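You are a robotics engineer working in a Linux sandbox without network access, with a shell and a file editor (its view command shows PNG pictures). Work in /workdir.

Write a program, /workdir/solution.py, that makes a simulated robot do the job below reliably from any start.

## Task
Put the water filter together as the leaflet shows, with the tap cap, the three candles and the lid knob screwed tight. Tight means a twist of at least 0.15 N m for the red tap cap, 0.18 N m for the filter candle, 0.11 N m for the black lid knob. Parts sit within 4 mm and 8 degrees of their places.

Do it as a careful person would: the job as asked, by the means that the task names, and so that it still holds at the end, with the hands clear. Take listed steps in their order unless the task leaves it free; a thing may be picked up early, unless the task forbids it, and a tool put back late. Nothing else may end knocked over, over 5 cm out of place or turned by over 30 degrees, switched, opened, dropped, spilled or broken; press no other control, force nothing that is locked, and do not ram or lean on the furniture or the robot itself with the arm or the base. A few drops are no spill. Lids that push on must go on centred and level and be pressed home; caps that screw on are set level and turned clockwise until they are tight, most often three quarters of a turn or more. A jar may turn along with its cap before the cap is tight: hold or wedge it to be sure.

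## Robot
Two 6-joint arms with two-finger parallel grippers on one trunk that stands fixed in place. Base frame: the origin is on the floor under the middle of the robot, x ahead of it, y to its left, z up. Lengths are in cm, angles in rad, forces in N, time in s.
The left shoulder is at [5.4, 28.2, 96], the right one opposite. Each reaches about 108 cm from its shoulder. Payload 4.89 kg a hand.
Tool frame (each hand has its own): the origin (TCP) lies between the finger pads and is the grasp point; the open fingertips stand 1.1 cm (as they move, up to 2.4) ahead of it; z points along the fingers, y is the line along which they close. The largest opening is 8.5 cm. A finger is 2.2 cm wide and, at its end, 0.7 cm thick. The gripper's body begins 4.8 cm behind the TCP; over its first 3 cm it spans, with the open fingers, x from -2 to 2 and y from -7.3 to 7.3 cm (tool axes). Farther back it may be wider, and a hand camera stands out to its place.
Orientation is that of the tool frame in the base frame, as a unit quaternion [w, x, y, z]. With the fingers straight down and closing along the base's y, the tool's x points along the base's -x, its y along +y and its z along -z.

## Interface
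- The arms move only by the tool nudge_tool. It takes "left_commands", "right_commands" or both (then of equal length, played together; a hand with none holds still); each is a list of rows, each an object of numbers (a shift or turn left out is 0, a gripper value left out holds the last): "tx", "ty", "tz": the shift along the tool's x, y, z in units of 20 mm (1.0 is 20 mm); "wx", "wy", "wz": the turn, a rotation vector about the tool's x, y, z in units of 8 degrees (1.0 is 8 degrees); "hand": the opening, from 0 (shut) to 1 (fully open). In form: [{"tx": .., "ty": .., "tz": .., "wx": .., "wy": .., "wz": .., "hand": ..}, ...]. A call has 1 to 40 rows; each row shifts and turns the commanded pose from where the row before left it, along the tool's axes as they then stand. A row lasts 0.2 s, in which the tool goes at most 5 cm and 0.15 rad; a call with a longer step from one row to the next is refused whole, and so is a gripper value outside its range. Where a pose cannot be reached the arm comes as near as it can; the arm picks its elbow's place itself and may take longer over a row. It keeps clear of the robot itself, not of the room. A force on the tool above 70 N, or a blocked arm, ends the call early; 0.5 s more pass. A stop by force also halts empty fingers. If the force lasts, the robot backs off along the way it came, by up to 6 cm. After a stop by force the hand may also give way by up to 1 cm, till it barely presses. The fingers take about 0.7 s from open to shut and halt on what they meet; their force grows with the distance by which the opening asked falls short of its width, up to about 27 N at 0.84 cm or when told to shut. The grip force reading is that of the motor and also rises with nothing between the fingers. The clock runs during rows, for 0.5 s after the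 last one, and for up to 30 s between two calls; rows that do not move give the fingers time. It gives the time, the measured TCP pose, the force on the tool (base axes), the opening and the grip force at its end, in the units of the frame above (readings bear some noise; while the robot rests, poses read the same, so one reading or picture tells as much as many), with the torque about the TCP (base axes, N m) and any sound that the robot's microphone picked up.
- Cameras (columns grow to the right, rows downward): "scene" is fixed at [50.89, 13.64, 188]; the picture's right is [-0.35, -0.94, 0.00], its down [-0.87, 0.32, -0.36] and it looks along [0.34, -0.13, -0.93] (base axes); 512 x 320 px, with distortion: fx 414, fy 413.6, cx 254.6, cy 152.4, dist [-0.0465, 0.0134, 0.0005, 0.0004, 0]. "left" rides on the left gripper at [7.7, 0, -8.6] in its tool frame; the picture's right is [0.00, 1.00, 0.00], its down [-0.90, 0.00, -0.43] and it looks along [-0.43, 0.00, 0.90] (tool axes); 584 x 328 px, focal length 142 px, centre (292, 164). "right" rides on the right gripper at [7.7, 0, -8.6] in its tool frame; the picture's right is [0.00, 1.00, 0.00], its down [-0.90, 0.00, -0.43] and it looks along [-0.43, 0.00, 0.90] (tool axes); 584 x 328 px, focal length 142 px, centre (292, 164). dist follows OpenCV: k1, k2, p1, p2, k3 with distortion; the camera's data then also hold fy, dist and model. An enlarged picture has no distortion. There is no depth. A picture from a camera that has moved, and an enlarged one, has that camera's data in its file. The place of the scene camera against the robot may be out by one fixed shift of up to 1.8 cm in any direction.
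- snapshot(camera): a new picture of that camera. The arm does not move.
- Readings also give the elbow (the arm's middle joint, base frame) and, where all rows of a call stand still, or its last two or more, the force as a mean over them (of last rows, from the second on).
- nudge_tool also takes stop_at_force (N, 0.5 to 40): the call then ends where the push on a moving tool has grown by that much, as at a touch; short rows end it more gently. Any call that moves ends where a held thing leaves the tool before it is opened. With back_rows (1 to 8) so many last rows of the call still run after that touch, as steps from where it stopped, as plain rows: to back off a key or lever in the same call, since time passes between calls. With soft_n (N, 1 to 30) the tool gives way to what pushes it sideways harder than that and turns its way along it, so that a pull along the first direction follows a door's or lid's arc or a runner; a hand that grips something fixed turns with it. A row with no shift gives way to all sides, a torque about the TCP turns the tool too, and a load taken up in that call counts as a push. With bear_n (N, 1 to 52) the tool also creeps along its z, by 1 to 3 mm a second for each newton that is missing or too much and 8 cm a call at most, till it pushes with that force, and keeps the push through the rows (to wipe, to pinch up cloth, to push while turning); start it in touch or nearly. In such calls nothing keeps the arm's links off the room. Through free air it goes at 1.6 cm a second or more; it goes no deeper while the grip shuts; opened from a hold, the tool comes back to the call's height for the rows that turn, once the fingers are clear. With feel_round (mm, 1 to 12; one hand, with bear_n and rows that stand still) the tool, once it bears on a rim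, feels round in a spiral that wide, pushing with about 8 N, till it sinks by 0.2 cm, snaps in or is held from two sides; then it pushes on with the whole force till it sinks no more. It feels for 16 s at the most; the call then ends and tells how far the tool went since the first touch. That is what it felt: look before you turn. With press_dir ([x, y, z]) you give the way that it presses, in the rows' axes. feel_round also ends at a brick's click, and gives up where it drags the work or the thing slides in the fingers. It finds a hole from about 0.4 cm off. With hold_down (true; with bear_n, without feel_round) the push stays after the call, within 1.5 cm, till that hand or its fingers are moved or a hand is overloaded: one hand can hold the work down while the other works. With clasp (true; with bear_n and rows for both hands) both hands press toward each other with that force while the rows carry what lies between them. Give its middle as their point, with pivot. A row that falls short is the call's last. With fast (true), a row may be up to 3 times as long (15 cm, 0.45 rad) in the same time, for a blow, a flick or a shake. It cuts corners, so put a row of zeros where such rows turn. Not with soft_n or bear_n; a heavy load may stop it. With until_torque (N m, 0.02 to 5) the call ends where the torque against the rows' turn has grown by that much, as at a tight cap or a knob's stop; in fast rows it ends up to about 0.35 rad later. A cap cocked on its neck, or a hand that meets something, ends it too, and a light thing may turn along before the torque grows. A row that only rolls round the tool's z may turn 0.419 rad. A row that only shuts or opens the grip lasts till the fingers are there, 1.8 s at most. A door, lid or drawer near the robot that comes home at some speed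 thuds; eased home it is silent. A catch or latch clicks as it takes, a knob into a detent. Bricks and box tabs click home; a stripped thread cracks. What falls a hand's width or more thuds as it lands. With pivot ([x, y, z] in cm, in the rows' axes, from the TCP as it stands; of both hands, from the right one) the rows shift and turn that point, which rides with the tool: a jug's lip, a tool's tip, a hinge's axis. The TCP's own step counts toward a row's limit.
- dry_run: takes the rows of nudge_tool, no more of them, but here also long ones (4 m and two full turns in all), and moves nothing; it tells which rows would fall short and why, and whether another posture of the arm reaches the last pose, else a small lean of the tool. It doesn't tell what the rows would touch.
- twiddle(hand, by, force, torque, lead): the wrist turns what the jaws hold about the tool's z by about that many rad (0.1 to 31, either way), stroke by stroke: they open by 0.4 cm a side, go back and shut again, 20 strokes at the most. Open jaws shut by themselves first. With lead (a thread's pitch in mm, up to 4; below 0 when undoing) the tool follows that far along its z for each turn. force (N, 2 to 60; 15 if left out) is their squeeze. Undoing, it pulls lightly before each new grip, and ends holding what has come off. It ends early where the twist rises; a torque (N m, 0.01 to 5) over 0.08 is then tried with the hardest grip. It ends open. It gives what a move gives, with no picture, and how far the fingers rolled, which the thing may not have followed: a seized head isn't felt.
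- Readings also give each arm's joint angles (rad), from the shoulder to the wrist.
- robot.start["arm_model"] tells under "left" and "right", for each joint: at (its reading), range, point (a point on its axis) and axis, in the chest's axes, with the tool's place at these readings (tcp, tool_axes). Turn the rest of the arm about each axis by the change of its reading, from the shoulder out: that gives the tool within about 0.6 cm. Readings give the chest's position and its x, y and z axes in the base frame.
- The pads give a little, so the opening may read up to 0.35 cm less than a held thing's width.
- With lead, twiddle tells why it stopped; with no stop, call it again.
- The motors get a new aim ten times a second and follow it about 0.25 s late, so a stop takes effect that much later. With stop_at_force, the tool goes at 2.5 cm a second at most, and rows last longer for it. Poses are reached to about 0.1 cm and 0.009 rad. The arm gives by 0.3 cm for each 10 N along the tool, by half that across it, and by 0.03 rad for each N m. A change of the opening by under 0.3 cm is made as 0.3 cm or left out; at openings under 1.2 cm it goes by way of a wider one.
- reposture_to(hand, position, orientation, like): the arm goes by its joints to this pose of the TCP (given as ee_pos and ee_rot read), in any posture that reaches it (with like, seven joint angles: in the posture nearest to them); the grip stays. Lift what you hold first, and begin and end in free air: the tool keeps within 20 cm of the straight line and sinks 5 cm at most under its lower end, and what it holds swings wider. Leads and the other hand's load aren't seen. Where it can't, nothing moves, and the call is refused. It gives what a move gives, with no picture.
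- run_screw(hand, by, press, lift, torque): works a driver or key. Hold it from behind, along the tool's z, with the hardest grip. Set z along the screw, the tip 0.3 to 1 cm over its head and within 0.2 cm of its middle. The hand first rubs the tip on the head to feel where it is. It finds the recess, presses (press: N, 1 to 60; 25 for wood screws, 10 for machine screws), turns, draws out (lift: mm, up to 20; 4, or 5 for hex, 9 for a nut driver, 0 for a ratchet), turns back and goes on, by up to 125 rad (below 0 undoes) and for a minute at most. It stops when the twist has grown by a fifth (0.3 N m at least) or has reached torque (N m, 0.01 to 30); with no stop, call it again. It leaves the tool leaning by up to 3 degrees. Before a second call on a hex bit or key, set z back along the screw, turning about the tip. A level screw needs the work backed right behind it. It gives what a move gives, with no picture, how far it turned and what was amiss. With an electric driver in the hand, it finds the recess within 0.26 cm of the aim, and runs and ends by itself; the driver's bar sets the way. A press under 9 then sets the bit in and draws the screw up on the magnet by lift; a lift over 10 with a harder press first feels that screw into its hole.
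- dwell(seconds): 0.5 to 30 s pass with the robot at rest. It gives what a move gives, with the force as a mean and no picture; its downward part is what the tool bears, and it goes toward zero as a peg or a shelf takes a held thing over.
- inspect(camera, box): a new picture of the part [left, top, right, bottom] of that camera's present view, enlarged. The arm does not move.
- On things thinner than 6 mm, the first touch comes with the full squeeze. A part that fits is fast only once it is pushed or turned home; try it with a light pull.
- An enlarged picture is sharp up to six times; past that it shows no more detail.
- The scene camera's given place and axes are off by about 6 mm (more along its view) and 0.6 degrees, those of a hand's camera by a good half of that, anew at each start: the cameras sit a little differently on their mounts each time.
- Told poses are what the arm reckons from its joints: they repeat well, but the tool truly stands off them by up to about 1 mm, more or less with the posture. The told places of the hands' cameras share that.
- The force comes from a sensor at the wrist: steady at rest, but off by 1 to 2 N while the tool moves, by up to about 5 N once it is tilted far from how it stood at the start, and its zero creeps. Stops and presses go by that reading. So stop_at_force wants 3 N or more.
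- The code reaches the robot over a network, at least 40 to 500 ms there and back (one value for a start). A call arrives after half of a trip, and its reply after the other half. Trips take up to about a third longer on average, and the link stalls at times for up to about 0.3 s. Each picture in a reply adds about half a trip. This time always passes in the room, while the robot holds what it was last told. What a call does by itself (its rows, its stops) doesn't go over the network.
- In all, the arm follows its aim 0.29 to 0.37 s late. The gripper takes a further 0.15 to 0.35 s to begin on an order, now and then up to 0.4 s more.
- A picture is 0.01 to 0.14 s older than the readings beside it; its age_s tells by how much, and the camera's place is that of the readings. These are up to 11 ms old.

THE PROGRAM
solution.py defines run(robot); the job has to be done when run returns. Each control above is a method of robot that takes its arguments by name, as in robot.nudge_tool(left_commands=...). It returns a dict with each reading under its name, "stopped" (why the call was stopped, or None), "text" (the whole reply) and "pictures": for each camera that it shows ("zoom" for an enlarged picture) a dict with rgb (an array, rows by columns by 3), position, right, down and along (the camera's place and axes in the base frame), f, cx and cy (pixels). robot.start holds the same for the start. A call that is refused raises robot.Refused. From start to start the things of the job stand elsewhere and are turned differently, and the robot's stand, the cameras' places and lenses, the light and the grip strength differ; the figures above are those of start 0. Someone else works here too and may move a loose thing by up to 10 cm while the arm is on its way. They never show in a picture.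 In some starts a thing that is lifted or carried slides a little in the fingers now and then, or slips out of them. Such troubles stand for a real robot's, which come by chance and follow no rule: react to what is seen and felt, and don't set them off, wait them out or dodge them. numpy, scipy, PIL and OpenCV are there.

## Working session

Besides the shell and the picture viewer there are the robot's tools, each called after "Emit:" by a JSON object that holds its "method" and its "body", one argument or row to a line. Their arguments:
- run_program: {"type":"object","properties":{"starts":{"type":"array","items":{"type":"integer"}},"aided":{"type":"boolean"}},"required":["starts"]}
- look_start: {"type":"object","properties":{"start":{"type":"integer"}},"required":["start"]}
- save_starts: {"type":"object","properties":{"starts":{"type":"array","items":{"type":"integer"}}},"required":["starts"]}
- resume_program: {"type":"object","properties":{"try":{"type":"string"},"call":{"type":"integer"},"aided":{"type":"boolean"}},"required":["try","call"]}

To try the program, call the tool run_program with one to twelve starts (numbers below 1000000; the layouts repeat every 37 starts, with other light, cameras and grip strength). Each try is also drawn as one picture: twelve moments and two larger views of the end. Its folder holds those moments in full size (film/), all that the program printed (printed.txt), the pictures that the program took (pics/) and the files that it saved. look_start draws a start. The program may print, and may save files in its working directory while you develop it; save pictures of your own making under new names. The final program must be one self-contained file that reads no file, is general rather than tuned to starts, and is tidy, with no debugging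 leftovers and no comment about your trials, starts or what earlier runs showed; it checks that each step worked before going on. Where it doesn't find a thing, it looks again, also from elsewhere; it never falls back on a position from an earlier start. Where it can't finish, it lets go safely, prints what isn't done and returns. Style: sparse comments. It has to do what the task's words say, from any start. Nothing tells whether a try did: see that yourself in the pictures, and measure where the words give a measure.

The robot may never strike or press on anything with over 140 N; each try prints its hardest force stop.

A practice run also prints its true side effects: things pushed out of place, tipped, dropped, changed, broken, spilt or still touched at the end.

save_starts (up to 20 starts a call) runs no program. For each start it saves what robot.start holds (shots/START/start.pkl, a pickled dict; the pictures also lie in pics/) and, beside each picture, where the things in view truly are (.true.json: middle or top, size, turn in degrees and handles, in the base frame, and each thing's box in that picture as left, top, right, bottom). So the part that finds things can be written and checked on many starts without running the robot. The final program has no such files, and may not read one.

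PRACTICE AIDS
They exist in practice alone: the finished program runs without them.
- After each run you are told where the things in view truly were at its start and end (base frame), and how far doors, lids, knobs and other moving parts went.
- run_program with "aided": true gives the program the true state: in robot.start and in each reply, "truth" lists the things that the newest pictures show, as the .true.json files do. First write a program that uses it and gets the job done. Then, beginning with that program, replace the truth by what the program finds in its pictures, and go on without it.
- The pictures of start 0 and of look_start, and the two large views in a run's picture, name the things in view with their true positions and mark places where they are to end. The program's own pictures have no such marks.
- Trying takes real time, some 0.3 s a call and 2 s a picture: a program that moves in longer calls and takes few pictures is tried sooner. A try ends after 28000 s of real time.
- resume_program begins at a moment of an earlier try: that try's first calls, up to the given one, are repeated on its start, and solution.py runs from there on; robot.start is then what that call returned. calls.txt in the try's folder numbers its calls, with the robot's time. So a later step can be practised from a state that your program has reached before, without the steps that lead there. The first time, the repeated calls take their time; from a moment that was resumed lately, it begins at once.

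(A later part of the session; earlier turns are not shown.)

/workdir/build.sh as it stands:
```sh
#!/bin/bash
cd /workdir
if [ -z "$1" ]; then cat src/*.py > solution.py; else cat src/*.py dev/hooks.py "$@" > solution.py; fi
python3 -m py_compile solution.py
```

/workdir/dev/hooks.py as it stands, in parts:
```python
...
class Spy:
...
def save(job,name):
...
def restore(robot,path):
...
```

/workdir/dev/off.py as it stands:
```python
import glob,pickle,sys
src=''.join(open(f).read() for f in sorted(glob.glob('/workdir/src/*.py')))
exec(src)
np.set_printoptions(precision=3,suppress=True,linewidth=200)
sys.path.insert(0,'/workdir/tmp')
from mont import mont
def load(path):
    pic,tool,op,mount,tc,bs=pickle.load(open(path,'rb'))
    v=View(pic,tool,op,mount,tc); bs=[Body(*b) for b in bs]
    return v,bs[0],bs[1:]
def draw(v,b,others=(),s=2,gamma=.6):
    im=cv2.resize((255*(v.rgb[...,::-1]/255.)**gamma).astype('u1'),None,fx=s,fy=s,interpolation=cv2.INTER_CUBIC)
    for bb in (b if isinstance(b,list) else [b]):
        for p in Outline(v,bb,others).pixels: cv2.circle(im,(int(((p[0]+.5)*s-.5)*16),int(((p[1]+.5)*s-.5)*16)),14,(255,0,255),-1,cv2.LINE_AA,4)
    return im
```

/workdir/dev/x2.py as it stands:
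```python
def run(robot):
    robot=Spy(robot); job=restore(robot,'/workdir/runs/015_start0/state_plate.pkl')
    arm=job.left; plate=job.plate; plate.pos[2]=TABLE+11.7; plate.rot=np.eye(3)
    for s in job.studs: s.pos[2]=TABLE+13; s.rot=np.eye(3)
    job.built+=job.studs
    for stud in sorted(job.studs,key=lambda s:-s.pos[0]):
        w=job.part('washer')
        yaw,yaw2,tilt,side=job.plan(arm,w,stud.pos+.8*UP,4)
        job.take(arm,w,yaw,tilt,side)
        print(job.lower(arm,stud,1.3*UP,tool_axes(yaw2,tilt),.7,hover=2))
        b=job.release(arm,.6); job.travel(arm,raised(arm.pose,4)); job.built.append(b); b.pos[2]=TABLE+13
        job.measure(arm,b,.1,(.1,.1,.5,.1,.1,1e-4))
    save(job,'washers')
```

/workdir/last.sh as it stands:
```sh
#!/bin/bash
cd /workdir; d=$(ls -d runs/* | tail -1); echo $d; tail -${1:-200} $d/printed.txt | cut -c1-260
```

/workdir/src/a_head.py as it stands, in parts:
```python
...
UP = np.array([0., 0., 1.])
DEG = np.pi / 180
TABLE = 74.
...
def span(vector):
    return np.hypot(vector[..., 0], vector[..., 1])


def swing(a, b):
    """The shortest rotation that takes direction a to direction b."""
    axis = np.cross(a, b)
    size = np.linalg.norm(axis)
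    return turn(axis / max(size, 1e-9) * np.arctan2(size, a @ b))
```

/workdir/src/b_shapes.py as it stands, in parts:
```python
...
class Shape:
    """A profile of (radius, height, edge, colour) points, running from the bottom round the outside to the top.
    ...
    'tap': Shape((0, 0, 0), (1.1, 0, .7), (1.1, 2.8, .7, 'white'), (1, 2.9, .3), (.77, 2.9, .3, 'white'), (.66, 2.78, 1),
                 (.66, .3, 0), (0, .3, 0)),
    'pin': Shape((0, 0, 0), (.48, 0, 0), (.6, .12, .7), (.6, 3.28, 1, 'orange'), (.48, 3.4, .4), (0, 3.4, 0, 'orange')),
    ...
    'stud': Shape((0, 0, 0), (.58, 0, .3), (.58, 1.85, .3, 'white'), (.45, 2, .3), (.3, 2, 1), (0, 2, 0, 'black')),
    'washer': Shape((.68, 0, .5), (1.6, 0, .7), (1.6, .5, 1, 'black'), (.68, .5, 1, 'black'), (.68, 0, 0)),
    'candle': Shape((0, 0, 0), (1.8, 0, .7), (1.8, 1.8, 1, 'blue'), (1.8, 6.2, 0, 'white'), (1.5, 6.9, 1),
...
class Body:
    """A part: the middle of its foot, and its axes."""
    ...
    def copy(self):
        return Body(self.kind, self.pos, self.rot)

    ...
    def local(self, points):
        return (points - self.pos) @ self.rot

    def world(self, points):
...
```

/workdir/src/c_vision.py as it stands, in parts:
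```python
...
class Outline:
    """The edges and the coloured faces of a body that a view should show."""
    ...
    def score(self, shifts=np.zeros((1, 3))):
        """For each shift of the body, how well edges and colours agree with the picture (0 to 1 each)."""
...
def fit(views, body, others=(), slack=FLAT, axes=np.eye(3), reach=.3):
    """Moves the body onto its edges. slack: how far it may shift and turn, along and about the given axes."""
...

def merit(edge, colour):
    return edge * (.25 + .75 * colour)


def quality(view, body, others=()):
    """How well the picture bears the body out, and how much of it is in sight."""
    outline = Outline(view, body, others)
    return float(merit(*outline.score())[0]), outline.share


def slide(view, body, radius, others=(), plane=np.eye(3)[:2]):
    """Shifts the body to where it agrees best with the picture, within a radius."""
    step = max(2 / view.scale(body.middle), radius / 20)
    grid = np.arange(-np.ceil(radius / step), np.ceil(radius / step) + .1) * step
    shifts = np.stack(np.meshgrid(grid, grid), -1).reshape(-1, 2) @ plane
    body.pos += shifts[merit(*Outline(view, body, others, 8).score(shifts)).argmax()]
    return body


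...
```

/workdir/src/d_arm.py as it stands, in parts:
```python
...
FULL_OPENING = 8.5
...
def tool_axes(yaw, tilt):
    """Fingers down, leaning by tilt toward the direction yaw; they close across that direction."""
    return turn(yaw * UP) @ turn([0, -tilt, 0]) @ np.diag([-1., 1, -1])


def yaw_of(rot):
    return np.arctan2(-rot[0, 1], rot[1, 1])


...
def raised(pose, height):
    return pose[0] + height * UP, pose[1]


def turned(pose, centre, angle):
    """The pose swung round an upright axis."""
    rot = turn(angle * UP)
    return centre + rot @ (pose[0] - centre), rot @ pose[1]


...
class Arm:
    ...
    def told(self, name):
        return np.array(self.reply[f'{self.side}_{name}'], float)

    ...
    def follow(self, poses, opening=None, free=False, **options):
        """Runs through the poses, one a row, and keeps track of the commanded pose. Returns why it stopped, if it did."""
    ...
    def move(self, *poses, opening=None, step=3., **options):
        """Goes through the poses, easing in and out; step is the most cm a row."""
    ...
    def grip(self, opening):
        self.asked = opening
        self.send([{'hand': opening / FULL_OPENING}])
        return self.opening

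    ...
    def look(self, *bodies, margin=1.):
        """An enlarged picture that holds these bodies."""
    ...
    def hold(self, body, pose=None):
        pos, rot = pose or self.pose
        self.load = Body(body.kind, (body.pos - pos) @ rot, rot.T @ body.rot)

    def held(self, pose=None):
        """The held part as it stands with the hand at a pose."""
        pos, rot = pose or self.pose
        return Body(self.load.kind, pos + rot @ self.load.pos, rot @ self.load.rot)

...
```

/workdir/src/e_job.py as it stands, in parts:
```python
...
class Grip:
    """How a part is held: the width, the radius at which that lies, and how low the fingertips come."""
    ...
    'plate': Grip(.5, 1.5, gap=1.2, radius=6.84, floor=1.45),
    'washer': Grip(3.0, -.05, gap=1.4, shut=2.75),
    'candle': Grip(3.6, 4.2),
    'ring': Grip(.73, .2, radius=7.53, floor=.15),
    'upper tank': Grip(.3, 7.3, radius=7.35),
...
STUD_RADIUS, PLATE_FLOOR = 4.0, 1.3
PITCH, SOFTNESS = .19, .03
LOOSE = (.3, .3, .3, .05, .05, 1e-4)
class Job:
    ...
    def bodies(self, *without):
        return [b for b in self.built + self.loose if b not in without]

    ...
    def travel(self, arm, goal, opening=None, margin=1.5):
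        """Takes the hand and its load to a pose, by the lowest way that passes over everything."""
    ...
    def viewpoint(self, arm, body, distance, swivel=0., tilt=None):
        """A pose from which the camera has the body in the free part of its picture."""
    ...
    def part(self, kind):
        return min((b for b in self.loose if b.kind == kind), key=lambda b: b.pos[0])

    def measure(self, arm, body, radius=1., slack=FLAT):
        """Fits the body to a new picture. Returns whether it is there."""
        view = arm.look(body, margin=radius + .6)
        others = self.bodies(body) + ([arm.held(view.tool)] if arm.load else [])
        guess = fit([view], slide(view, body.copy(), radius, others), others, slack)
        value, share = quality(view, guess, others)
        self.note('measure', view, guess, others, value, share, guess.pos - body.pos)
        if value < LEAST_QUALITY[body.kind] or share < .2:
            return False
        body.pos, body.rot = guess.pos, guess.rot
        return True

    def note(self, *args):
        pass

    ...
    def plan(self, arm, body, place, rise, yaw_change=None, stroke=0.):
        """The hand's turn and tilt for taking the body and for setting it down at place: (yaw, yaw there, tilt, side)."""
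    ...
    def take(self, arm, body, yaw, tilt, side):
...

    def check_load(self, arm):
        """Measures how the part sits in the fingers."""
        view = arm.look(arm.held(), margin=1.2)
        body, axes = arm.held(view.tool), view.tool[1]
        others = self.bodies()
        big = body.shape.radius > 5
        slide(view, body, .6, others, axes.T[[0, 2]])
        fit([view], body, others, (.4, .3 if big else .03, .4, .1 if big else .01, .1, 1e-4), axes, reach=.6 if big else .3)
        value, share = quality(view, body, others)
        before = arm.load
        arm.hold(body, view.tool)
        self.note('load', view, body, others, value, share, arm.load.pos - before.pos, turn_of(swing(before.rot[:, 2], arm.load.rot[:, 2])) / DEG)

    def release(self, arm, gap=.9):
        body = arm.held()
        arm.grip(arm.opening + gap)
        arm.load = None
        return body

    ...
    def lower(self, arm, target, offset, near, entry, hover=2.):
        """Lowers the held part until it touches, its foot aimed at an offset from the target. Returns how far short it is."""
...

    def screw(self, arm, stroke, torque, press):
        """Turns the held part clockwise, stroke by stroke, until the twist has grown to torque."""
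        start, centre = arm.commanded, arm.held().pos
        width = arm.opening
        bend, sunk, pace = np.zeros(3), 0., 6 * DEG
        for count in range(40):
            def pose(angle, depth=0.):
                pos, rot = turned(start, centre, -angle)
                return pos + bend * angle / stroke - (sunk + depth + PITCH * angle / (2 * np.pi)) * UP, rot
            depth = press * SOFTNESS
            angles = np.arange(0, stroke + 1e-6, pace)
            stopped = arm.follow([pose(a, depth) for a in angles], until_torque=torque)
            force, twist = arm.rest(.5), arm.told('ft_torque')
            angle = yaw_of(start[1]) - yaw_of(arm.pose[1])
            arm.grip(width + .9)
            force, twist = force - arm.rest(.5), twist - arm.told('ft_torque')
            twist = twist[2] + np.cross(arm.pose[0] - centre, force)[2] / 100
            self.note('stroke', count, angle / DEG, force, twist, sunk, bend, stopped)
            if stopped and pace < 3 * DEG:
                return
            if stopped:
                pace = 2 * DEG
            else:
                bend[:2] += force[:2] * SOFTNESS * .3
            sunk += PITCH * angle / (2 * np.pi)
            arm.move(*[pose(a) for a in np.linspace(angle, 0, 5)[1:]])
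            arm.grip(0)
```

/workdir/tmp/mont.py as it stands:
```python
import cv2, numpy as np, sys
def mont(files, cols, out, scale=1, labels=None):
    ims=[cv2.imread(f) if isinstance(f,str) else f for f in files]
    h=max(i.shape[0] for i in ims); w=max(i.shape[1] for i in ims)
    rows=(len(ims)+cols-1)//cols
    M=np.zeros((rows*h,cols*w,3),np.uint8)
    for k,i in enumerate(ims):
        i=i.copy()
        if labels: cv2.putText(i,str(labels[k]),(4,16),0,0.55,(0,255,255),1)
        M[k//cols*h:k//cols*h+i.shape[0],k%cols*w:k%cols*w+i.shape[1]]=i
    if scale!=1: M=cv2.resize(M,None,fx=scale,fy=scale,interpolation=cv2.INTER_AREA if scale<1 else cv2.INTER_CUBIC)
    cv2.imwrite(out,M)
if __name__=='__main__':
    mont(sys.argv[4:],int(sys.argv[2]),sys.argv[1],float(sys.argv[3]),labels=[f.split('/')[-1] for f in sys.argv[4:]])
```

View /workdir/tmp/m.png

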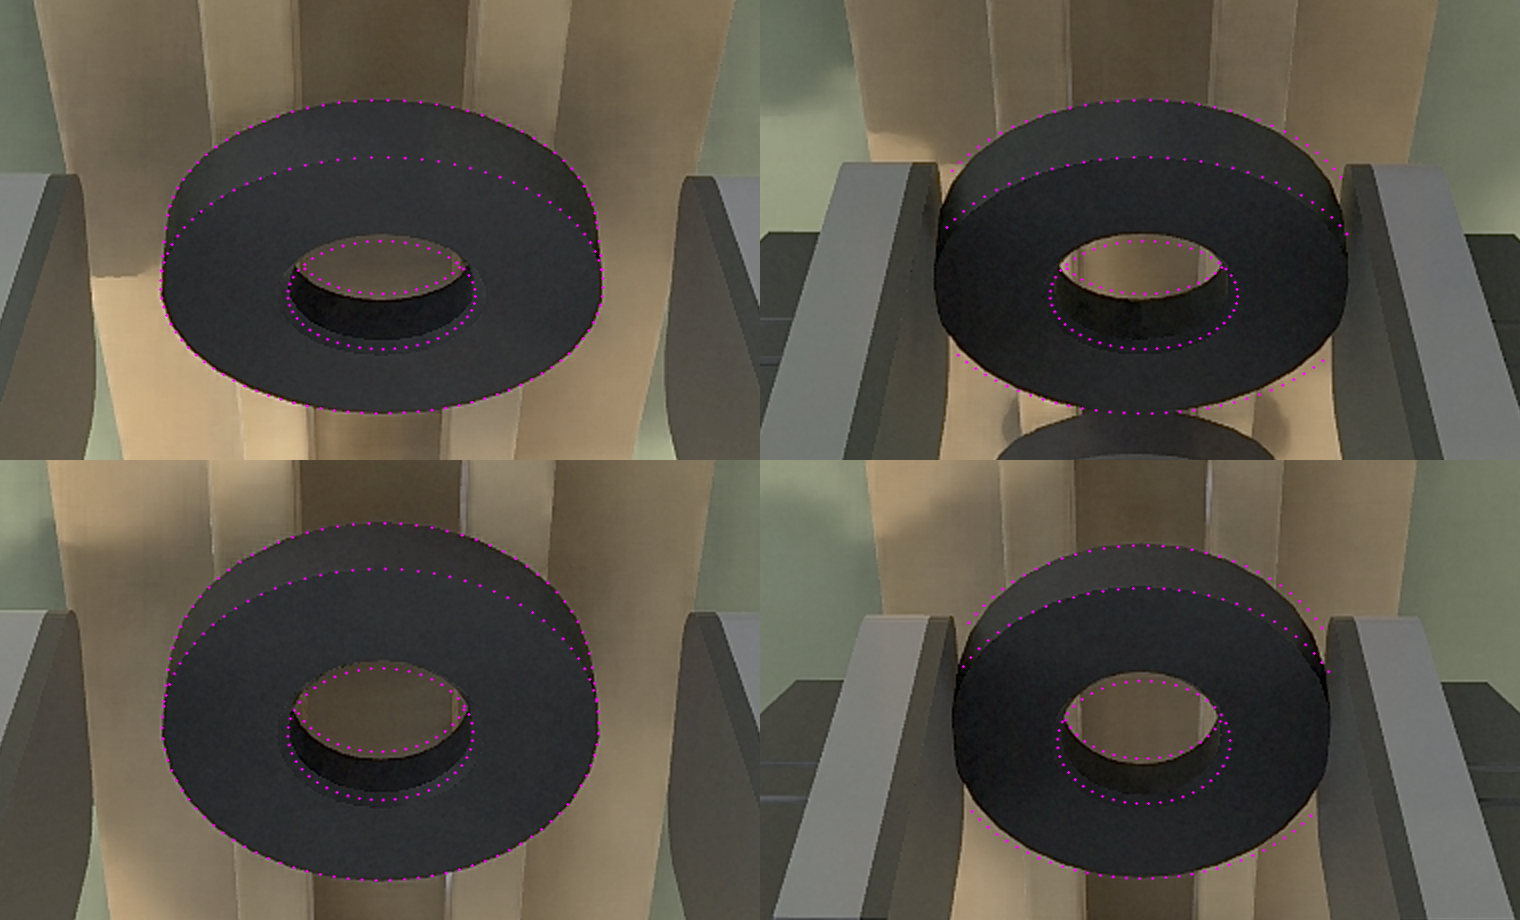

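```bash
cd /workdir && python3 - <<'E'
p='src/b_shapes.py'; s=open(p).read()
s=s.replace("return (points - self.pos) @ self.rot\n","return (points - self.pos) @ np.linalg.inv(self.rot).T\n")
s=s.replace("""    'washer': Shape((.68, 0, .5), (1.6, 0, .7), (1.6, .5, 1, 'black'), (.68, .5, 1, 'black'), (.68, 0, 0)),""",
"""    'washer': Shape((.68, .05, .5), (1.6, 0, .7), (1.6, .5, 1, 'black'), (.75, .5, .7, 'black'), (.68, .05, 0)),""")
s=s.replace("(.66, .3, 0), (0, .3, 0))","(.66, .5, 0), (0, .5, 0))")
open(p,'w').write(s)
p='src/e_job.py'; s=open(p).read()
s=s.replace("shut=2.75","shut=2.4")
old=s[s.index("    def check_load"):s.index("    def release")]
new='''    def check_load(self, arm):
        """Measures how the part sits in the fingers."""
        view = arm.look(arm.held(), margin=1.2)
        before, axes = arm.held(view.tool), view.tool[1]
        others = self.bodies()
        big = before.shape.radius > 5
        squash = axes @ np.diag([1, arm.opening / 3.2 if before.kind == 'washer' else 1, 1]) @ axes.T
        body = slide(view, Body(before.kind, before.pos, squash @ before.rot), .6, others, axes.T[[0, 2]])
        fit([view], body, others, (.4, .3 if big else .03, .4, .1 if big else .01, .1, 1e-4), axes, reach=.6 if big else .3)
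        value, share = quality(view, body, others)
        self.note('load', view, body, others, value, share, (body.pos - before.pos) @ axes)
        body.rot = swing(before.rot[:, 2], unit(body.rot[:, 2])) @ before.rot
        sight = unit(before.middle - view.eye)
        if not big and np.linalg.norm(body.pos - before.pos) < .25:
            body.pos -= sight * ((body.pos - before.pos) @ sight)
        arm.hold(body, view.tool)

'''
s=s.replace(old,new)
open(p,'w').write(s)
p='src/a_head.py'; s=open(p).read()
s=s.replace("def swing(","def unit(vector):\n    return vector / np.linalg.norm(vector)\n\n\ndef swing(")
open(p,'w').write(s)
E
sed -i 's/        b=job.release(arm,.6);/        job.check_load(arm); b=job.release(arm,.8);/' dev/x2.py
./build.sh dev/x2.py
```

```text
(no output)
```

Emit:
{"method": "resume_program", "body": {
  "try": "015_start0",
  "call": 271
}}

```text
start 0: the program ran to its end; ended at 697 s after 67 calls; force stops 0; side effects: none; picture: runs/018_start0/film.png
truly, at the start (base frame, cm): steel lower tank middle [85.5, -2.3, 80.2], turned -93.0 degrees; orange valve pin middle [68.8, -12.5, 75.7], turned -77.0 degrees; mineral cartridge middle [70.5, -31.2, 77.4], turned -113.0 degrees; candle plate middle [93.1, 17.5, 75.6], turned -85.0 degrees; black washer middle [105.7, 37.7, 75.5], turned -69.0 degrees; black washer middle [99.6, 35.4, 75.5], turned -69.0 degrees; black washer middle [93.5, 33.1, 75.5], turned -69.0 degrees; yellow sealing ring middle [73.3, 41.2, 74.4], turned -98.0 degrees; clear upper tank middle [75.5, -43.8, 79.0], turned -91.0 degrees; blue sieve middle [95.6, -20.2, 74.9], turned -90.0 degrees; steel lid middle [70.0, 17.1, 76.1], turned -87.0 degrees; red tap cap middle [66.9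, -21.1, 75.5], turned -102.0 degrees; filter candle middle [73.8, -15.4, 77.6], turned -83.0 degrees; filter candle middle [82.9, -22.4, 77.6], turned -122.0 degrees; filter candle middle [75.5, -23.9, 77.6], turned -96.0 degrees; black lid knob middle [80.1, -32.7, 75.2], turned -90.0 degrees
truly, at the end (base frame, cm): steel lower tank middle [85.2, -2.4, 80.2], turned -92.0 degrees; candle plate middle [87.7, -2.4, 87.3], turned -94.0 degrees; black washer middle [85.5, -5.6, 88.7], turned 167.0 degrees; black washer middle [85.9, 1.2, 87.2], turned -149.0 degrees; black washer middle [91.6, -2.7, 87.2], turned -100.0 degrees; yellow sealing ring middle [73.3, 41.2, 74.4], turned -98.0 degrees; clear upper tank middle [75.5, -43.8, 79.0], turned -91.0 degrees; blue sieve middle [95.6, -20.2, 74.9], turned -90.0 degrees; steel lid middle [70.0, 17.1, 76.1], turned -87.0 degrees; red tap cap middle [75.8, -2.1, 81.0], turned -79.0 degrees; filter candle middle [73.8, -15.4, 77.6], turned -83.0 degrees; filter candle middle [82.9, -22.4, 77.6], turned -122.0 degrees; filter candle middle [75.5, -23.9, 77.6], turned -96.0 degrees; black lid knob middle [80.1, -32.7, 75.2], turned -90.0 degrees; water filter leaflet middle [115.9, -34.7, 87.3], turned -93.0 degrees
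272 plan washer (3.58 0.37 -0.17 0.35 0)
274 measure washer [93.32 33.02 75.3 ] lean 0.0 0.75 1.00 [ 0.51 -0.29 -0.  ]
277 measure washer [93.32 33.03 75.3 ] lean 0.0 0.77 1.00 [ 0.  0. -0.]
278 grasp error [-0.02 -0.04 -0.1 ] [0.71 0.18 0.2 ]
280 width 2.83 10.6 [0.82 0.   0.76]
282 lifted [ 0.85  0.48 -0.21] 2.83
283 load washer [93.25 33.   76.87] lean 0.2 0.78 0.82 [ 0.01 -0.02 -0.02]
285 load washer [91.49 -2.8  90.92] lean 0.2 0.86 0.82 [ 0.02 -0.   -0.02]
286 measure stud [91.51 -2.8  87.  ] lean 0.0 0.71 1.00 [-0.02 -0.02  0.  ]
288 over [-0.04  0.03  1.12] [0.88 0.63 0.34]
290 down [-0.05  0.03 -0.6 ] [0.83 0.74 0.77] False
-0.6036916909330898
291 load washer [91.46 -2.77 87.71] lean 0.3 0.80 0.68 [-0.    0.   -0.03]
294 measure washer [91.46 -2.76 86.98] lean 0.2 0.78 0.83 [-0.02  0.02 -0.02]
294 plan washer (2.38 0.37 -1.02 0.17 0)
296 measure washer [99.41 35.32 75.3 ] lean 0.0 0.81 1.00 [ 0.45 -0.35 -0.  ]
299 measure washer [99.4  35.32 75.3 ] lean 0.0 0.79 1.00 [-0.01  0.   -0.  ]
300 grasp error [ 0.03  0.02 -0.05] [0.32 0.11 0.81]
302 width 2.79 11.5 [0.3  0.06 0.79]
304 lifted [ 0.53  0.2  -0.15] 2.79
305 load washer [99.36 35.25 76.85] lean 0.5 0.80 0.83 [ 0.06 -0.02 -0.09]
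307 load washer [85.65  1.2  91.03] lean 0.3 0.86 0.83 [ 0.06 -0.   -0.09]
308 measure stud [85.76  1.11 87.  ] lean 0.0 0.53 0.70 [0.04 0.02 0.  ]
310 over [-0.05  0.03  1.08] [0.61 0.82 1.28]
312 down [-0.05  0.01 -0.63] [-0.02  0.46  1.24] False
-0.6349415582029962
313 load washer [85.68  1.13 87.73] lean 0.4 0.84 0.74 [ 0.02 -0.   -0.06]
316 measure washer [85.7   1.12 86.98] lean 0.4 0.86 0.84 [ 0.    0.03 -0.02]
316 plan washer (7.53 0.37 -1.79 0.79 0)
318 measure washer [105.48  37.64  75.3 ] lean 0.0 0.80 1.00 [ 0.47 -0.35 -0.  ]
321 measure washer [105.52  37.65  75.3 ] lean 0.0 0.85 1.00 [0.04 0.01 0.  ]
322 grasp error [ 0.03 -0.05 -0.04] [ 2.01 -0.04 -0.83]
324 width 2.83 11.7 [ 2.36 -0.08 -0.99]
326 lifted [ 1.9   0.6  -1.74] 2.83
327 load washer [105.48  37.61  76.75] lean 0.2 0.81 0.80 [-0.   -0.02  0.03]
329 load washer [85.1  -6.06 90.87] lean 2.5 0.39 0.81 [-0.11 -0.    0.29]
330 measure stud [85.29 -5.87 87.  ] lean 0.0 0.46 1.00 [ 0.01 -0.03  0.  ]
332 over [ 0.01 -0.01  1.12] [1.47 0.84 2.67]
334 down [-0.01 -0.01  0.49] [1.28 1.29 2.03] True
0.48081192395690664
335 load washer [85.12 -6.45 88.1 ] lean 3.7 0.21 0.78 [0.09 0.   0.86]
338 measure washer [85.14 -6.59 87.09] lean 6.0 0.18 0.66 [ 0.02 -0.14  0.09]
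== state washers call 338 t 696.3
```

```bash
cd /workdir && cat > tmp/t.py <<'E'
exec(open('/workdir/dev/off.py').read())
v0,w0,o=load('runs/018_start0/v327.pkl'); ims=[draw(v0,w0)[150:520,200:960]]
for n in (329,335):
    v1,w1,o=load('runs/018_start0/v%d.pkl'%n)
    R=v1.tool[1]@v0.tool[1].T
    w=Body('washer',v1.tool[0]+R@(w0.pos-v0.tool[0]),R@w0.rot)
    print(quality(v1,w,o),quality(v1,w1,o),Outline(v1,w,o).score(),Outline(v1,w1,o).score())
    ims+=[draw(v1,w)[150:520,200:960]]
v1,w1,o=load('runs/018_start0/v338.pkl');ims+=[draw(v1,w1,s=1)]
mont(ims,2,'tmp/m.png',.8)
E
python3 tmp/t.py
```

```text
(0.39344064859845074, np.float64(0.8012318450079042)) (0.3912166107473301, np.float64(0.8130204321214732)) (array([0.852]), array([0.282], dtype=float32)) (array([0.686]), array([0.427], dtype=float32))
(0.09064158654406128, np.float64(1.0)) (0.2067525786707354, np.float64(0.7806466382482016)) (array([0.157]), array([0.436], dtype=float32)) (array([0.323]), array([0.519], dtype=float32))
```

View /workdir/tmp/m.png

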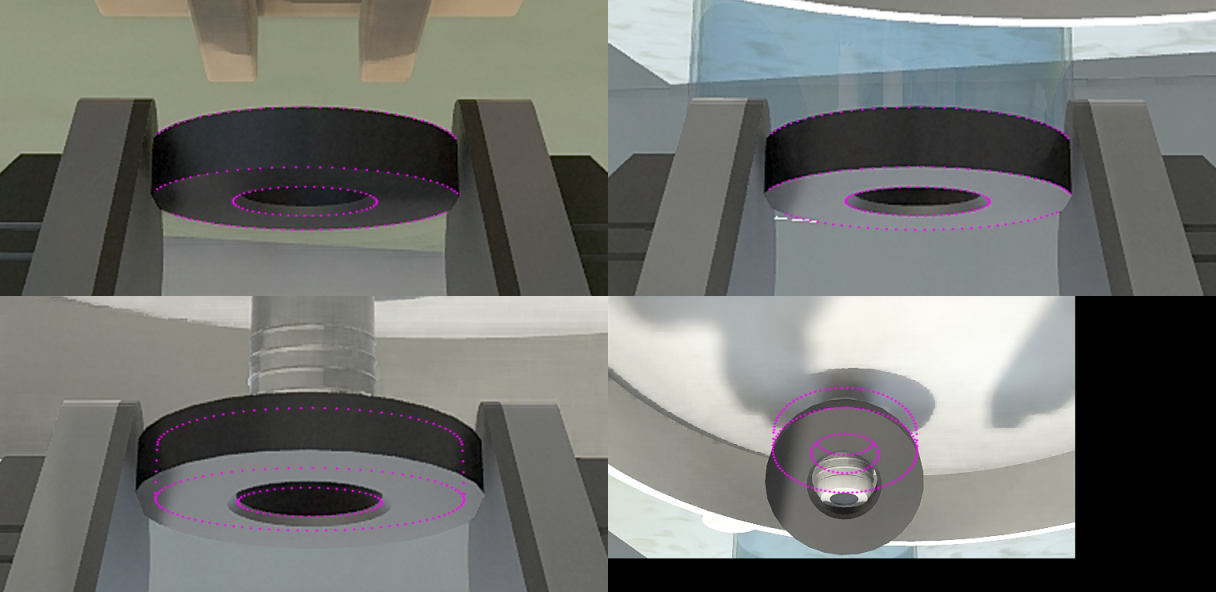

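```bash
cd /workdir && python3 - <<'E'
p='src/c_vision.py'; s=open(p).read()
s=s.replace('''def merit(edge, colour):
    return edge * (.25 + .75 * colour)


def quality(view, body, others=()):
    """How well the picture bears the body out, and how much of it is in sight."""
    outline = Outline(view, body, others)
    return float(merit(*outline.score())[0]), outline.share
''','''def merit(edge, colour, weight=.75):
    return edge * (1 - weight + weight * colour)


def quality(view, body, others=(), weight=.75):
    """How well the picture bears the body out, and how much of it is in sight. weight is that of the colours."""
    outline = Outline(view, body, others)
    return float(merit(*outline.score(), weight)[0]), outline.share
''')
s=s.replace("body.pos += shifts[merit(*Outline(view, body, others, 8).score(shifts)).argmax()]\n    return body\n",
'''body.pos += shifts[merit(*Outline(view, body, others, 8).score(shifts), .3).argmax()]
    return body


def refine(view, body, radius, others=(), plane=np.eye(3)[:2], **options):
    """The body as the picture has it: close to where it was, unless it fits clearly better farther off."""
    guesses = [fit([view], start, others, **options) for start in (body.copy(), slide(view, body.copy(), radius, others, plane))]
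    (near, near_share), (far, far_share) = (quality(view, guess, others, .3) for guess in guesses)
    return (guesses[1], far, far_share) if far > near + .03 else (guesses[0], near, near_share)
''')
open(p,'w').write(s)
p='src/e_job.py'; s=open(p).read()
s=s.replace('''        guess = fit([view], slide(view, body.copy(), radius, others), others, slack)
        value, share = quality(view, guess, others)
''','''        guess, value, share = refine(view, body, radius, others, slack=slack)
''')
s=s.replace('''        body = slide(view, Body(before.kind, before.pos, squash @ before.rot), .6, others, axes.T[[0, 2]])
        fit([view], body, others, (.4, .3 if big else .03, .4, .1 if big else .01, .1, 1e-4), axes, reach=.6 if big else .3)
        value, share = quality(view, body, others)
''','''        body, value, share = refine(view, Body(before.kind, before.pos, squash @ before.rot), .8, others, axes.T[[0, 2]],
                                    slack=(.4, .3 if big else .03, .4, .1 if big else .01, .1, 1e-4), axes=axes,
                                    reach=.6 if big else .2)
''')
open(p,'w').write(s)
E
cat > dev/x2.py <<'E'
def run(robot):
    robot=Spy(robot); job=restore(robot,'/workdir/runs/015_start0/state_plate.pkl')
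    arm=job.left; plate=job.plate; plate.pos[2]=TABLE+11.7; plate.rot=np.eye(3)
    for s in job.studs: s.pos[2]=TABLE+13; s.rot=np.eye(3)
    job.built+=job.studs
    note=Job.note; Job.note=lambda *a:None
    for stud in sorted(job.studs,key=lambda s:-s.pos[0]):
        w=job.part('washer')
        yaw,yaw2,tilt,side=job.plan(arm,w,stud.pos+.8*UP,4)
        job.take(arm,w,yaw,tilt,side)
        print(job.lower(arm,stud,1.3*UP,tool_axes(yaw2,tilt),.7,hover=2))
        job.check_load(arm); b=job.release(arm,.8); job.travel(arm,raised(arm.pose,4)); job.built.append(b); b.pos[2]=TABLE+13
        job.measure(arm,b,.1,(.1,.1,.5,.1,.1,1e-4)); print(b.pos-stud.pos)
    save(job,'washers'); Job.note=note
    arm=job.right
    job.travel(arm,job.viewpoint(arm,plate,20,tilt=10*DEG),opening=FULL_OPENING)
    old=plate.pos.copy(); job.measure(arm,plate,.6)
    for b in job.built:
        if b is not plate: b.pos+=plate.pos-old
    stud=max(job.studs,key=lambda s:s.pos[0]); c=job.part('candle')
    yaw,yaw2,tilt,side=job.plan(arm,c,stud.pos+.5*UP,4.5,stroke=90*DEG)
    job.take(arm,c,yaw,tilt,side)
    print(job.lower(arm,stud,.5*UP,tool_axes(yaw2,tilt),1.5,hover=2))
    save(job,'candletouch')
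    job.screw(arm,90*DEG,.3,4)
    b=arm.held(); arm.load=None; job.travel(arm,raised(arm.pose,4)); b.pos[2]=stud.pos[2]+.5
    job.measure(arm,b,.1,(.3,.3,2,1e-4,1e-4,1e-4)); job.built.append(b)
    save(job,'candle1')
E
./build.sh dev/x2.py
```

```text
(no output)
```

Emit:
{"method": "resume_program", "body": {
  "try": "015_start0",
  "call": 271
}}

```text
start 0: the program ran to its end; ended at 1002 s after 196 calls; force stops 0; side effects: none; picture: runs/019_start0/film.png
truly, at the start (base frame, cm): steel lower tank middle [85.5, -2.3, 80.2], turned -93.0 degrees; orange valve pin middle [68.8, -12.5, 75.7], turned -77.0 degrees; mineral cartridge middle [70.5, -31.2, 77.4], turned -113.0 degrees; candle plate middle [93.1, 17.5, 75.6], turned -85.0 degrees; black washer middle [105.7, 37.7, 75.5], turned -69.0 degrees; black washer middle [99.6, 35.4, 75.5], turned -69.0 degrees; black washer middle [93.5, 33.1, 75.5], turned -69.0 degrees; yellow sealing ring middle [73.3, 41.2, 74.4], turned -98.0 degrees; clear upper tank middle [75.5, -43.8, 79.0], turned -91.0 degrees; blue sieve middle [95.6, -20.2, 74.9], turned -90.0 degrees; steel lid middle [70.0, 17.1, 76.1], turned -87.0 degrees; red tap cap middle [66.9, -21.1, 75.5], turned -102.0 degrees; filter candle middle [73.8, -15.4, 77.6], turned -83.0 degrees; filter candle middle [82.9, -22.4, 77.6], turned -122.0 degrees; filter candle middle [75.5, -23.9, 77.6], turned -96.0 degrees; black lid knob middle [80.1, -32.7, 75.2], turned -90.0 degrees
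truly, at the end (base frame, cm): steel lower tank middle [85.2, -2.4, 80.2], turned -92.0 degrees; candle plate middle [87.7, -2.4, 87.3], turned -100.0 degrees; black washer middle [85.1, -5.5, 87.2], turned 158.0 degrees; black washer middle [86.2, 1.3, 87.2], turned -155.0 degrees; black washer middle [91.6, -3.1, 87.2], turned -108.0 degrees; yellow sealing ring middle [73.3, 41.2, 74.4], turned -98.0 degrees; clear upper tank middle [75.5, -43.8, 79.0], turned -91.0 degrees; blue sieve middle [95.6, -20.2, 74.9], turned -90.0 degrees; steel lid middle [70.0, 17.1, 76.1], turned -87.0 degrees; red tap cap middle [75.8, -2.0, 81.0], turned -79.0 degrees; filter candle middle [91.6, -3.1, 91.1], turned -41.0 degrees; filter candle middle [82.9, -22.4, 77.6], turned -122.0 degrees; filter candle middle [75.5, -23.9, 77.6], turned -96.0 degrees; black lid knob middle [80.1, -32.7, 75.2], turned -90.0 degrees; water filter leaflet middle [115.9, -34.7, 87.3], turned -93.0 degrees
[-0.03 -0.02 -0.05]
== state washers call 338 t 696.1
341 measure plate [87.72 -2.55 85.7 ] lean 0.0 0.81 1.00 [ 0.23 -0.06 -0.  ]
341 plan candle (1.40 0.19 1.16 0.35 0)
343 measure candle [ 73.79 -15.43  74.  ] lean 0.0 0.76 1.00 [-0.07 -0.37  0.  ]
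346 measure candle [ 73.79 -15.43  74.  ] lean 0.0 0.78 1.00 [-0.    0.01  0.  ]
347 grasp error [ 0.08 -0.01 -0.05] [ 0.14  0.46 -0.62]
349 width 3.59 27.1 [ 0.38  0.62 -0.48]
351 lifted [ 0.23  0.25 -2.43] 3.59
352 load candle [ 73.76 -15.42  75.49] lean 0.4 0.72 0.87 [0.01 0.   0.  ]
354 load candle [91.81 -2.77 91.02] lean 0.3 0.71 0.87 [-0.01 -0.   -0.01]
355 measure stud [91.65 -2.73 87.  ] lean 0.0 0.58 0.44 [-0.09  0.12 -0.  ]
357 over [0.09 0.02 1.97] [-1.26  0.35 -0.45]
359 down [0.09 0.04 0.82] [-1.46  1.11 -0.85] True
0.8252220946304192
== state candletouch call 359 t 740.3
363 stroke 0 89.99 [ 1.1  -0.33  4.59] 0.04 0.00 [0. 0. 0.] None
369 stroke 1 89.90 [ 1.08 -0.46  4.21] 0.03 0.05 [ 0.01 -0.    0.  ] None
375 stroke 2 90.08 [ 1.23 -0.71  3.97] 0.03 0.09 [ 0.02 -0.01  0.  ] None
381 stroke 3 89.90 [-1.59 -3.    4.13] 0.02 0.14 [ 0.03 -0.01  0.  ] None
387 stroke 4 90.15 [ 1.05 -1.23  4.33] 0.01 0.19 [ 0.02 -0.04  0.  ] None
393 stroke 5 90.24 [ 0.15 -2.4   3.08] 0.05 0.24 [ 0.03 -0.05  0.  ] None
399 stroke 6 89.99 [-0.3  -1.93  2.51] 0.03 0.29 [ 0.03 -0.07  0.  ] None
405 stroke 7 89.91 [-1.2  -1.07  2.98] 0.01 0.33 [ 0.02 -0.09  0.  ] None
411 stroke 8 90.03 [ 0.16 -1.62  1.82] 0.06 0.38 [ 0.01 -0.1   0.  ] None
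417 stroke 9 90.02 [ 0.14 -1.02  3.08] -0.01 0.43 [ 0.02 -0.11  0.  ] None
423 stroke 10 89.91 [ 0.31 -1.85  2.3 ] 0.03 0.48 [ 0.02 -0.12  0.  ] None
429 stroke 11 89.93 [ 0.06 -1.53  2.51] 0.00 0.52 [ 0.02 -0.14  0.  ] None
435 stroke 12 89.91 [ 0.43 -1.36  2.67] 0.04 0.57 [ 0.02 -0.15  0.  ] None
441 stroke 13 89.91 [-0.02 -3.13  2.9 ] 0.01 0.62 [ 0.02 -0.17  0.  ] None
447 stroke 14 90.13 [-1.5  -2.11  3.62] 0.07 0.66 [ 0.02 -0.19  0.  ] None
453 stroke 15 90.11 [ 0.75 -0.86  3.09] 0.07 0.71 [ 0.01 -0.21  0.  ] None
459 stroke 16 6.92 [-0.24  0.16  0.04] 0.08 0.76 [ 0.02 -0.22  0.  ] stopped in row 4 (right hand): the torque grew by the amount asked; the commanded pose is now the measured one
465 stroke 17 3.38 [-0.33 -0.04  0.15] 0.01 0.76 [ 0.02 -0.22  0.  ] stopped in row 5 (right hand): the torque grew by the amount asked; the commanded pose is now the measured one
467 measure candle [91.58 -3.07 87.49] lean 0.1 0.82 1.00 [-0.08 -0.12 -0.01]
== state candle1 call 467 t 1000.9
```

```bash
cd /workdir && ./last.sh | head -24; python3 tmp/mont.py tmp/m.png 4 .7 $(ls -d runs/* | tail -1)/v*.jpg
```

```text
runs/019_start0
-0.6646509105543572
[-0.01  0.01 -0.02]
-0.6003643801147831
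[-0.03 -0.02 -0.02]
0.4801661598778253
[-0.03 -0.02 -0.05]
== state washers call 338 t 696.1
341 measure plate [87.72 -2.55 85.7 ] lean 0.0 0.81 1.00 [ 0.23 -0.06 -0.  ]
341 plan candle (1.40 0.19 1.16 0.35 0)
343 measure candle [ 73.79 -15.43  74.  ] lean 0.0 0.76 1.00 [-0.07 -0.37  0.  ]
346 measure candle [ 73.79 -15.43  74.  ] lean 0.0 0.78 1.00 [-0.    0.01  0.  ]
347 grasp error [ 0.08 -0.01 -0.05] [ 0.14  0.46 -0.62]
349 width 3.59 27.1 [ 0.38  0.62 -0.48]
351 lifted [ 0.23  0.25 -2.43] 3.59
352 load candle [ 73.76 -15.42  75.49] lean 0.4 0.72 0.87 [0.01 0.   0.  ]
354 load candle [91.81 -2.77 91.02] lean 0.3 0.71 0.87 [-0.01 -0.   -0.01]
355 measure stud [91.65 -2.73 87.  ] lean 0.0 0.58 0.44 [-0.09  0.12 -0.  ]
357 over [0.09 0.02 1.97] [-1.26  0.35 -0.45]
359 down [0.09 0.04 0.82] [-1.46  1.11 -0.85] True
0.8252220946304192
== state candletouch call 359 t 740.3
363 stroke 0 89.99 [ 1.1  -0.33  4.59] 0.04 0.00 [0. 0. 0.] None
369 stroke 1 89.90 [ 1.08 -0.46  4.21] 0.03 0.05 [ 0.01 -0.    0.  ] None
```

View /workdir/tmp/m.png

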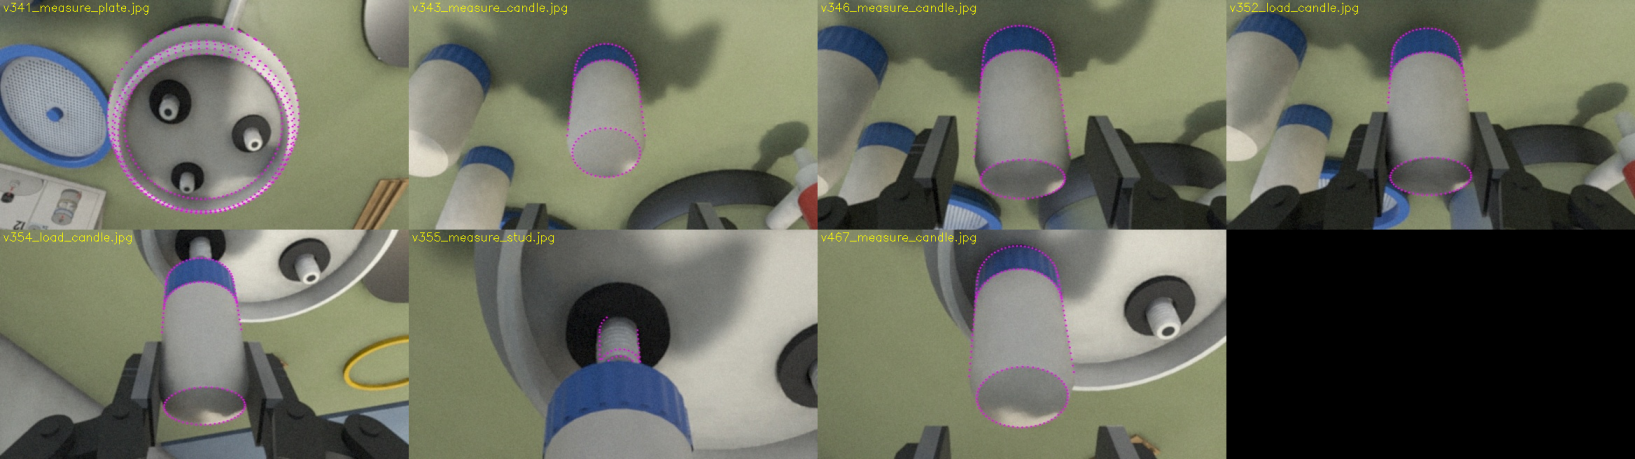

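```bash
cd /workdir && python3 - <<'E'
p='src/e_job.py'; s=open(p).read()
old=s[s.index("    def screw"):]
new='''    def screw(self, arm, stroke, torque, press):
        """Turns the held part clockwise, stroke by stroke, until the twist has grown to torque."""
        start, centre = arm.commanded, arm.held().pos
        width = arm.opening
        done, pace = 0., 6 * DEG

        def pose(angle, depth=0.):
            return raised(turned(start, centre, -angle), -depth - PITCH * (done + angle) / (2 * np.pi))

        for count in range(40):
            stopped = arm.follow([pose(a, press * SOFTNESS) for a in np.arange(0, stroke + 1e-6, pace)], until_torque=torque)
            angle = yaw_of(start[1]) - yaw_of(arm.pose[1])
            force = arm.told('contact_force')
            arm.grip(width + .9)
            self.note('stroke', count, angle / DEG, force - arm.told('contact_force'), bool(stopped))
            if stopped and pace < 3 * DEG:
                return
            if stopped:
                pace = 2 * DEG
            done += angle
            arm.move(*[pose(a) for a in np.linspace(angle, 0, 5)[1:]])
            arm.grip(0)


'''
s=s.replace(old,new)
s=s.replace("PITCH, SOFTNESS = .19, .03","PITCH, SOFTNESS = .2, .04")
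s=s.replace("'ring': Grip(.73, .2, radius=7.53, floor=.15),","'ring': Grip(.73, .4, radius=7.53, floor=.3),")
open(p,'w').write(s)
E
cat > dev/x2.py <<'E'
def run(robot):
    robot=Spy(robot); job=restore(robot,'/workdir/runs/019_start0/state_candle1.pkl')
    plate=job.plate; arm=job.right
    note=Job.note; Job.note=lambda s,w,*a: note(s,w,*a) if w not in ('stroke','grasp error','lifted') or (w=='stroke' and a[0]%5==1) else None
    for stud in sorted(job.studs,key=lambda s:-s.pos[0])[1:]:
        job.travel(arm,job.viewpoint(arm,stud,19,tilt=10*DEG),opening=FULL_OPENING)
        w=min((b for b in job.built if b.kind=='washer'),key=lambda b:span(b.pos-stud.pos))
        job.measure(arm,w,1.); stud.pos[:2]=w.pos[:2]; job.measure(arm,stud,.2)
        c=job.part('candle')
        yaw,yaw2,tilt,side=job.plan(arm,c,stud.pos+.5*UP,4.5,stroke=90*DEG)
        job.take(arm,c,yaw,tilt,side)
        print(job.lower(arm,stud,.5*UP,tool_axes(yaw2,tilt),1.5,hover=3))
        job.screw(arm,90*DEG,.3,4)
        b=arm.held(); arm.load=None; job.travel(arm,raised(arm.pose,4)); b.pos[2]=stud.pos[2]+.5
        job.measure(arm,b,.1,(.3,.3,2,1e-4,1e-4,1e-4)); job.built.append(b)
    save(job,'candles')
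    arm=job.left
    job.travel(arm,job.viewpoint(arm,plate,24,tilt=10*DEG),opening=FULL_OPENING)
    old=plate.pos.copy(); job.measure(arm,plate,.6)
    for b in job.built:
        if b is not plate: b.pos+=plate.pos-old
    c=job.part('ring')
    yaw,yaw2,tilt,side=job.plan(arm,c,plate.pos+2.8*UP,8)
    job.take(arm,c,yaw,tilt,side)
    print(job.lower(arm,plate,1.3*UP,tool_axes(yaw2,tilt),1.8,hover=2))
    save(job,'ringtouch')
    job.check_load(arm); b=job.release(arm,.8); job.travel(arm,raised(arm.pose,4)); b.pos[2]=plate.pos[2]+1.3
    job.measure(arm,b,.1,(.1,.1,2,.2,.2,1e-4))
    job.built.append(b); save(job,'ring')
E
./build.sh dev/x2.py
```

```text
(no output)
```

Emit:
{"method": "resume_program", "body": {
  "try": "019_start0",
  "call": 467
}}

```text
start 0: the program ran to its end; ended at 1554 s after 204 calls; force stops 0; side effects: none; picture: runs/020_start0/film.png
truly, at the start (base frame, cm): steel lower tank middle [85.5, -2.3, 80.2], turned -93.0 degrees; orange valve pin middle [68.8, -12.5, 75.7], turned -77.0 degrees; mineral cartridge middle [70.5, -31.2, 77.4], turned -113.0 degrees; candle plate middle [93.1, 17.5, 75.6], turned -85.0 degrees; black washer middle [105.7, 37.7, 75.5], turned -69.0 degrees; black washer middle [99.6, 35.4, 75.5], turned -69.0 degrees; black washer middle [93.5, 33.1, 75.5], turned -69.0 degrees; yellow sealing ring middle [73.3, 41.2, 74.4], turned -98.0 degrees; clear upper tank middle [75.5, -43.8, 79.0], turned -91.0 degrees; blue sieve middle [95.6, -20.2, 74.9], turned -90.0 degrees; steel lid middle [70.0, 17.1, 76.1], turned -87.0 degrees; red tap cap middle [66.9, -21.1, 75.5], turned -102.0 degrees; filter candle middle [73.8, -15.4, 77.6], turned -83.0 degrees; filter candle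 middle [82.9, -22.4, 77.6], turned -122.0 degrees; filter candle middle [75.5, -23.9, 77.6], turned -96.0 degrees; black lid knob middle [80.1, -32.7, 75.2], turned -90.0 degrees
truly, at the end (base frame, cm): steel lower tank middle [85.1, -2.4, 80.2], turned -91.0 degrees; candle plate middle [87.7, -2.5, 87.3], turned -97.0 degrees; black washer middle [85.3, -5.7, 87.2], turned 160.0 degrees; black washer middle [86.1, 1.1, 87.2], turned -153.0 degrees; black washer middle [91.7, -3.0, 87.2], turned -106.0 degrees; yellow sealing ring middle [87.7, -2.5, 87.4], turned 161.0 degrees; clear upper tank middle [75.5, -43.8, 79.0], turned -91.0 degrees; blue sieve middle [95.6, -20.2, 74.9], turned -90.0 degrees; steel lid middle [70.0, 17.1, 76.1], turned -87.0 degrees; red tap cap middle [75.7, -2.3, 81.0], turned -77.0 degrees; filter candle middle [91.7, -3.0, 91.1], turned -38.0 degrees; filter candle middle [85.3, -5.7, 91.1], turned -72.0 degrees; filter candle middle [86.2, 1.2, 91.1], turned -42.0 degrees; black lid knob middle [80.1, -32.7, 75.2], turned -90.0 degrees
.64  1.4  -1.41]
482 load candle [ 75.45 -23.94  75.49] lean 0.4 0.74 0.88 [0.01 0.02 0.05]
484 load candle [86.18  1.42 91.96] lean 0.3 0.69 0.88 [-0.03  0.01  0.05]
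485 measure stud [86.24  1.38 87.  ] lean 0.0 0.64 0.57 [-0.06  0.02  0.  ]
487 over [-0.03  0.02  1.94] [-0.08  2.34 -1.68]
489 down [-0.06  0.01  0.84] [-0.13  1.85 -0.87] True
0.8431120419418647
495 stroke 1 89.57 [5.4 1.1 3.5] False
515 stroke 6 89.00 [ 5.3 -0.3  1.7] False
535 stroke 11 88.38 [5.8 0.4 3.4] False
555 stroke 16 2.67 [-0.4 -0.1  0.3] True
557 measure candle [85.9   1.12 87.49] lean 0.1 0.78 1.00 [-0.27 -0.47 -0.01]
559 measure washer [85.34 -5.86 86.95] lean 0.2 0.76 0.89 [-0.13  0.15 -0.  ]
560 measure stud [85.35 -5.79 87.  ] lean 0.0 0.78 1.00 [0.02 0.07 0.  ]
560 plan candle (0.35 0.08 1.15 0.00 0)
562 measure candle [ 82.95 -22.46  74.  ] lean 0.0 0.71 1.00 [-0.08 -0.37  0.  ]
565 measure candle [ 82.94 -22.44  74.  ] lean 0.0 0.73 1.00 [-0.01  0.03 -0.  ]
568 width 3.51 27.2 [-1.04  1.5  -1.73]
571 load candle [ 82.92 -22.45  75.45] lean 0.5 0.73 0.91 [-0.01 -0.    0.04]
573 load candle [85.37 -5.81 91.92] lean 0.5 0.72 0.91 [-0.02  0.01  0.05]
574 measure stud [85.35 -5.87 87.  ] lean 0.0 0.73 0.16 [-0.   -0.08  0.  ]
576 over [ 0.09 -0.    1.93] [-0.03  0.92 -1.98]
578 down [0.07 0.01 0.72] [-0.85  1.53 -1.64] True
0.7234894444890188
584 stroke 1 89.91 [ 0.7 -0.6  2.7] False
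604 stroke 6 90.05 [-2.   4.2  4.2] False
624 stroke 11 89.69 [-3.2  4.5  2.3] False
644 stroke 16 11.01 [-0.1 -0.3  1.8] True
646 measure candle [85.31 -5.7  87.52] lean 0.4 0.68 1.00 [-0.05 -0.01  0.02]
== state candles call 646 t 1503.3
649 measure plate [87.56 -2.53 85.7 ] lean 0.0 0.86 0.82 [-0.17  0.02  0.  ]
649 plan ring (9.75 0.19 -1.58 0.00 -1)
651 measure ring [73.04 41.2  74.  ] lean 0.0 0.96 0.79 [ 0.31 -0.29  0.  ]
654 measure ring [73.05 41.17 74.  ] lean 0.0 0.93 0.72 [ 0.01 -0.03  0.  ]
657 width 0.80 26.7 [ 0.51 -0.38  0.39]
660 load ring [72.96 41.07 75.55] lean 0.5 0.91 0.65 [ 0.09 -0.04 -0.02]
662 load ring [87.44 -2.65 90.67] lean 0.3 0.88 0.56 [-0.01 -0.02 -0.  ]
663 measure plate [87.58 -2.53 85.7 ] lean 0.0 0.85 0.46 [ 0.03 -0.    0.  ]
665 over [-0.02 -0.13  2.17] [ 0.38 -0.21 -0.15]
667 down [-0.01 -0.08  1.49] [ 0.69 -0.23  0.49] True
1.4928043359657437
== state ringtouch call 667 t 1548.6
668 load ring [87.55 -2.6  88.54] lean 0.2 0.91 0.52 [ 0.01 -0.01 -0.01]
671 measure ring [87.47 -2.53 86.98] lean 1.3 0.96 0.49 [-0.08  0.06 -0.02]
== state ring call 671 t 1553.2
```

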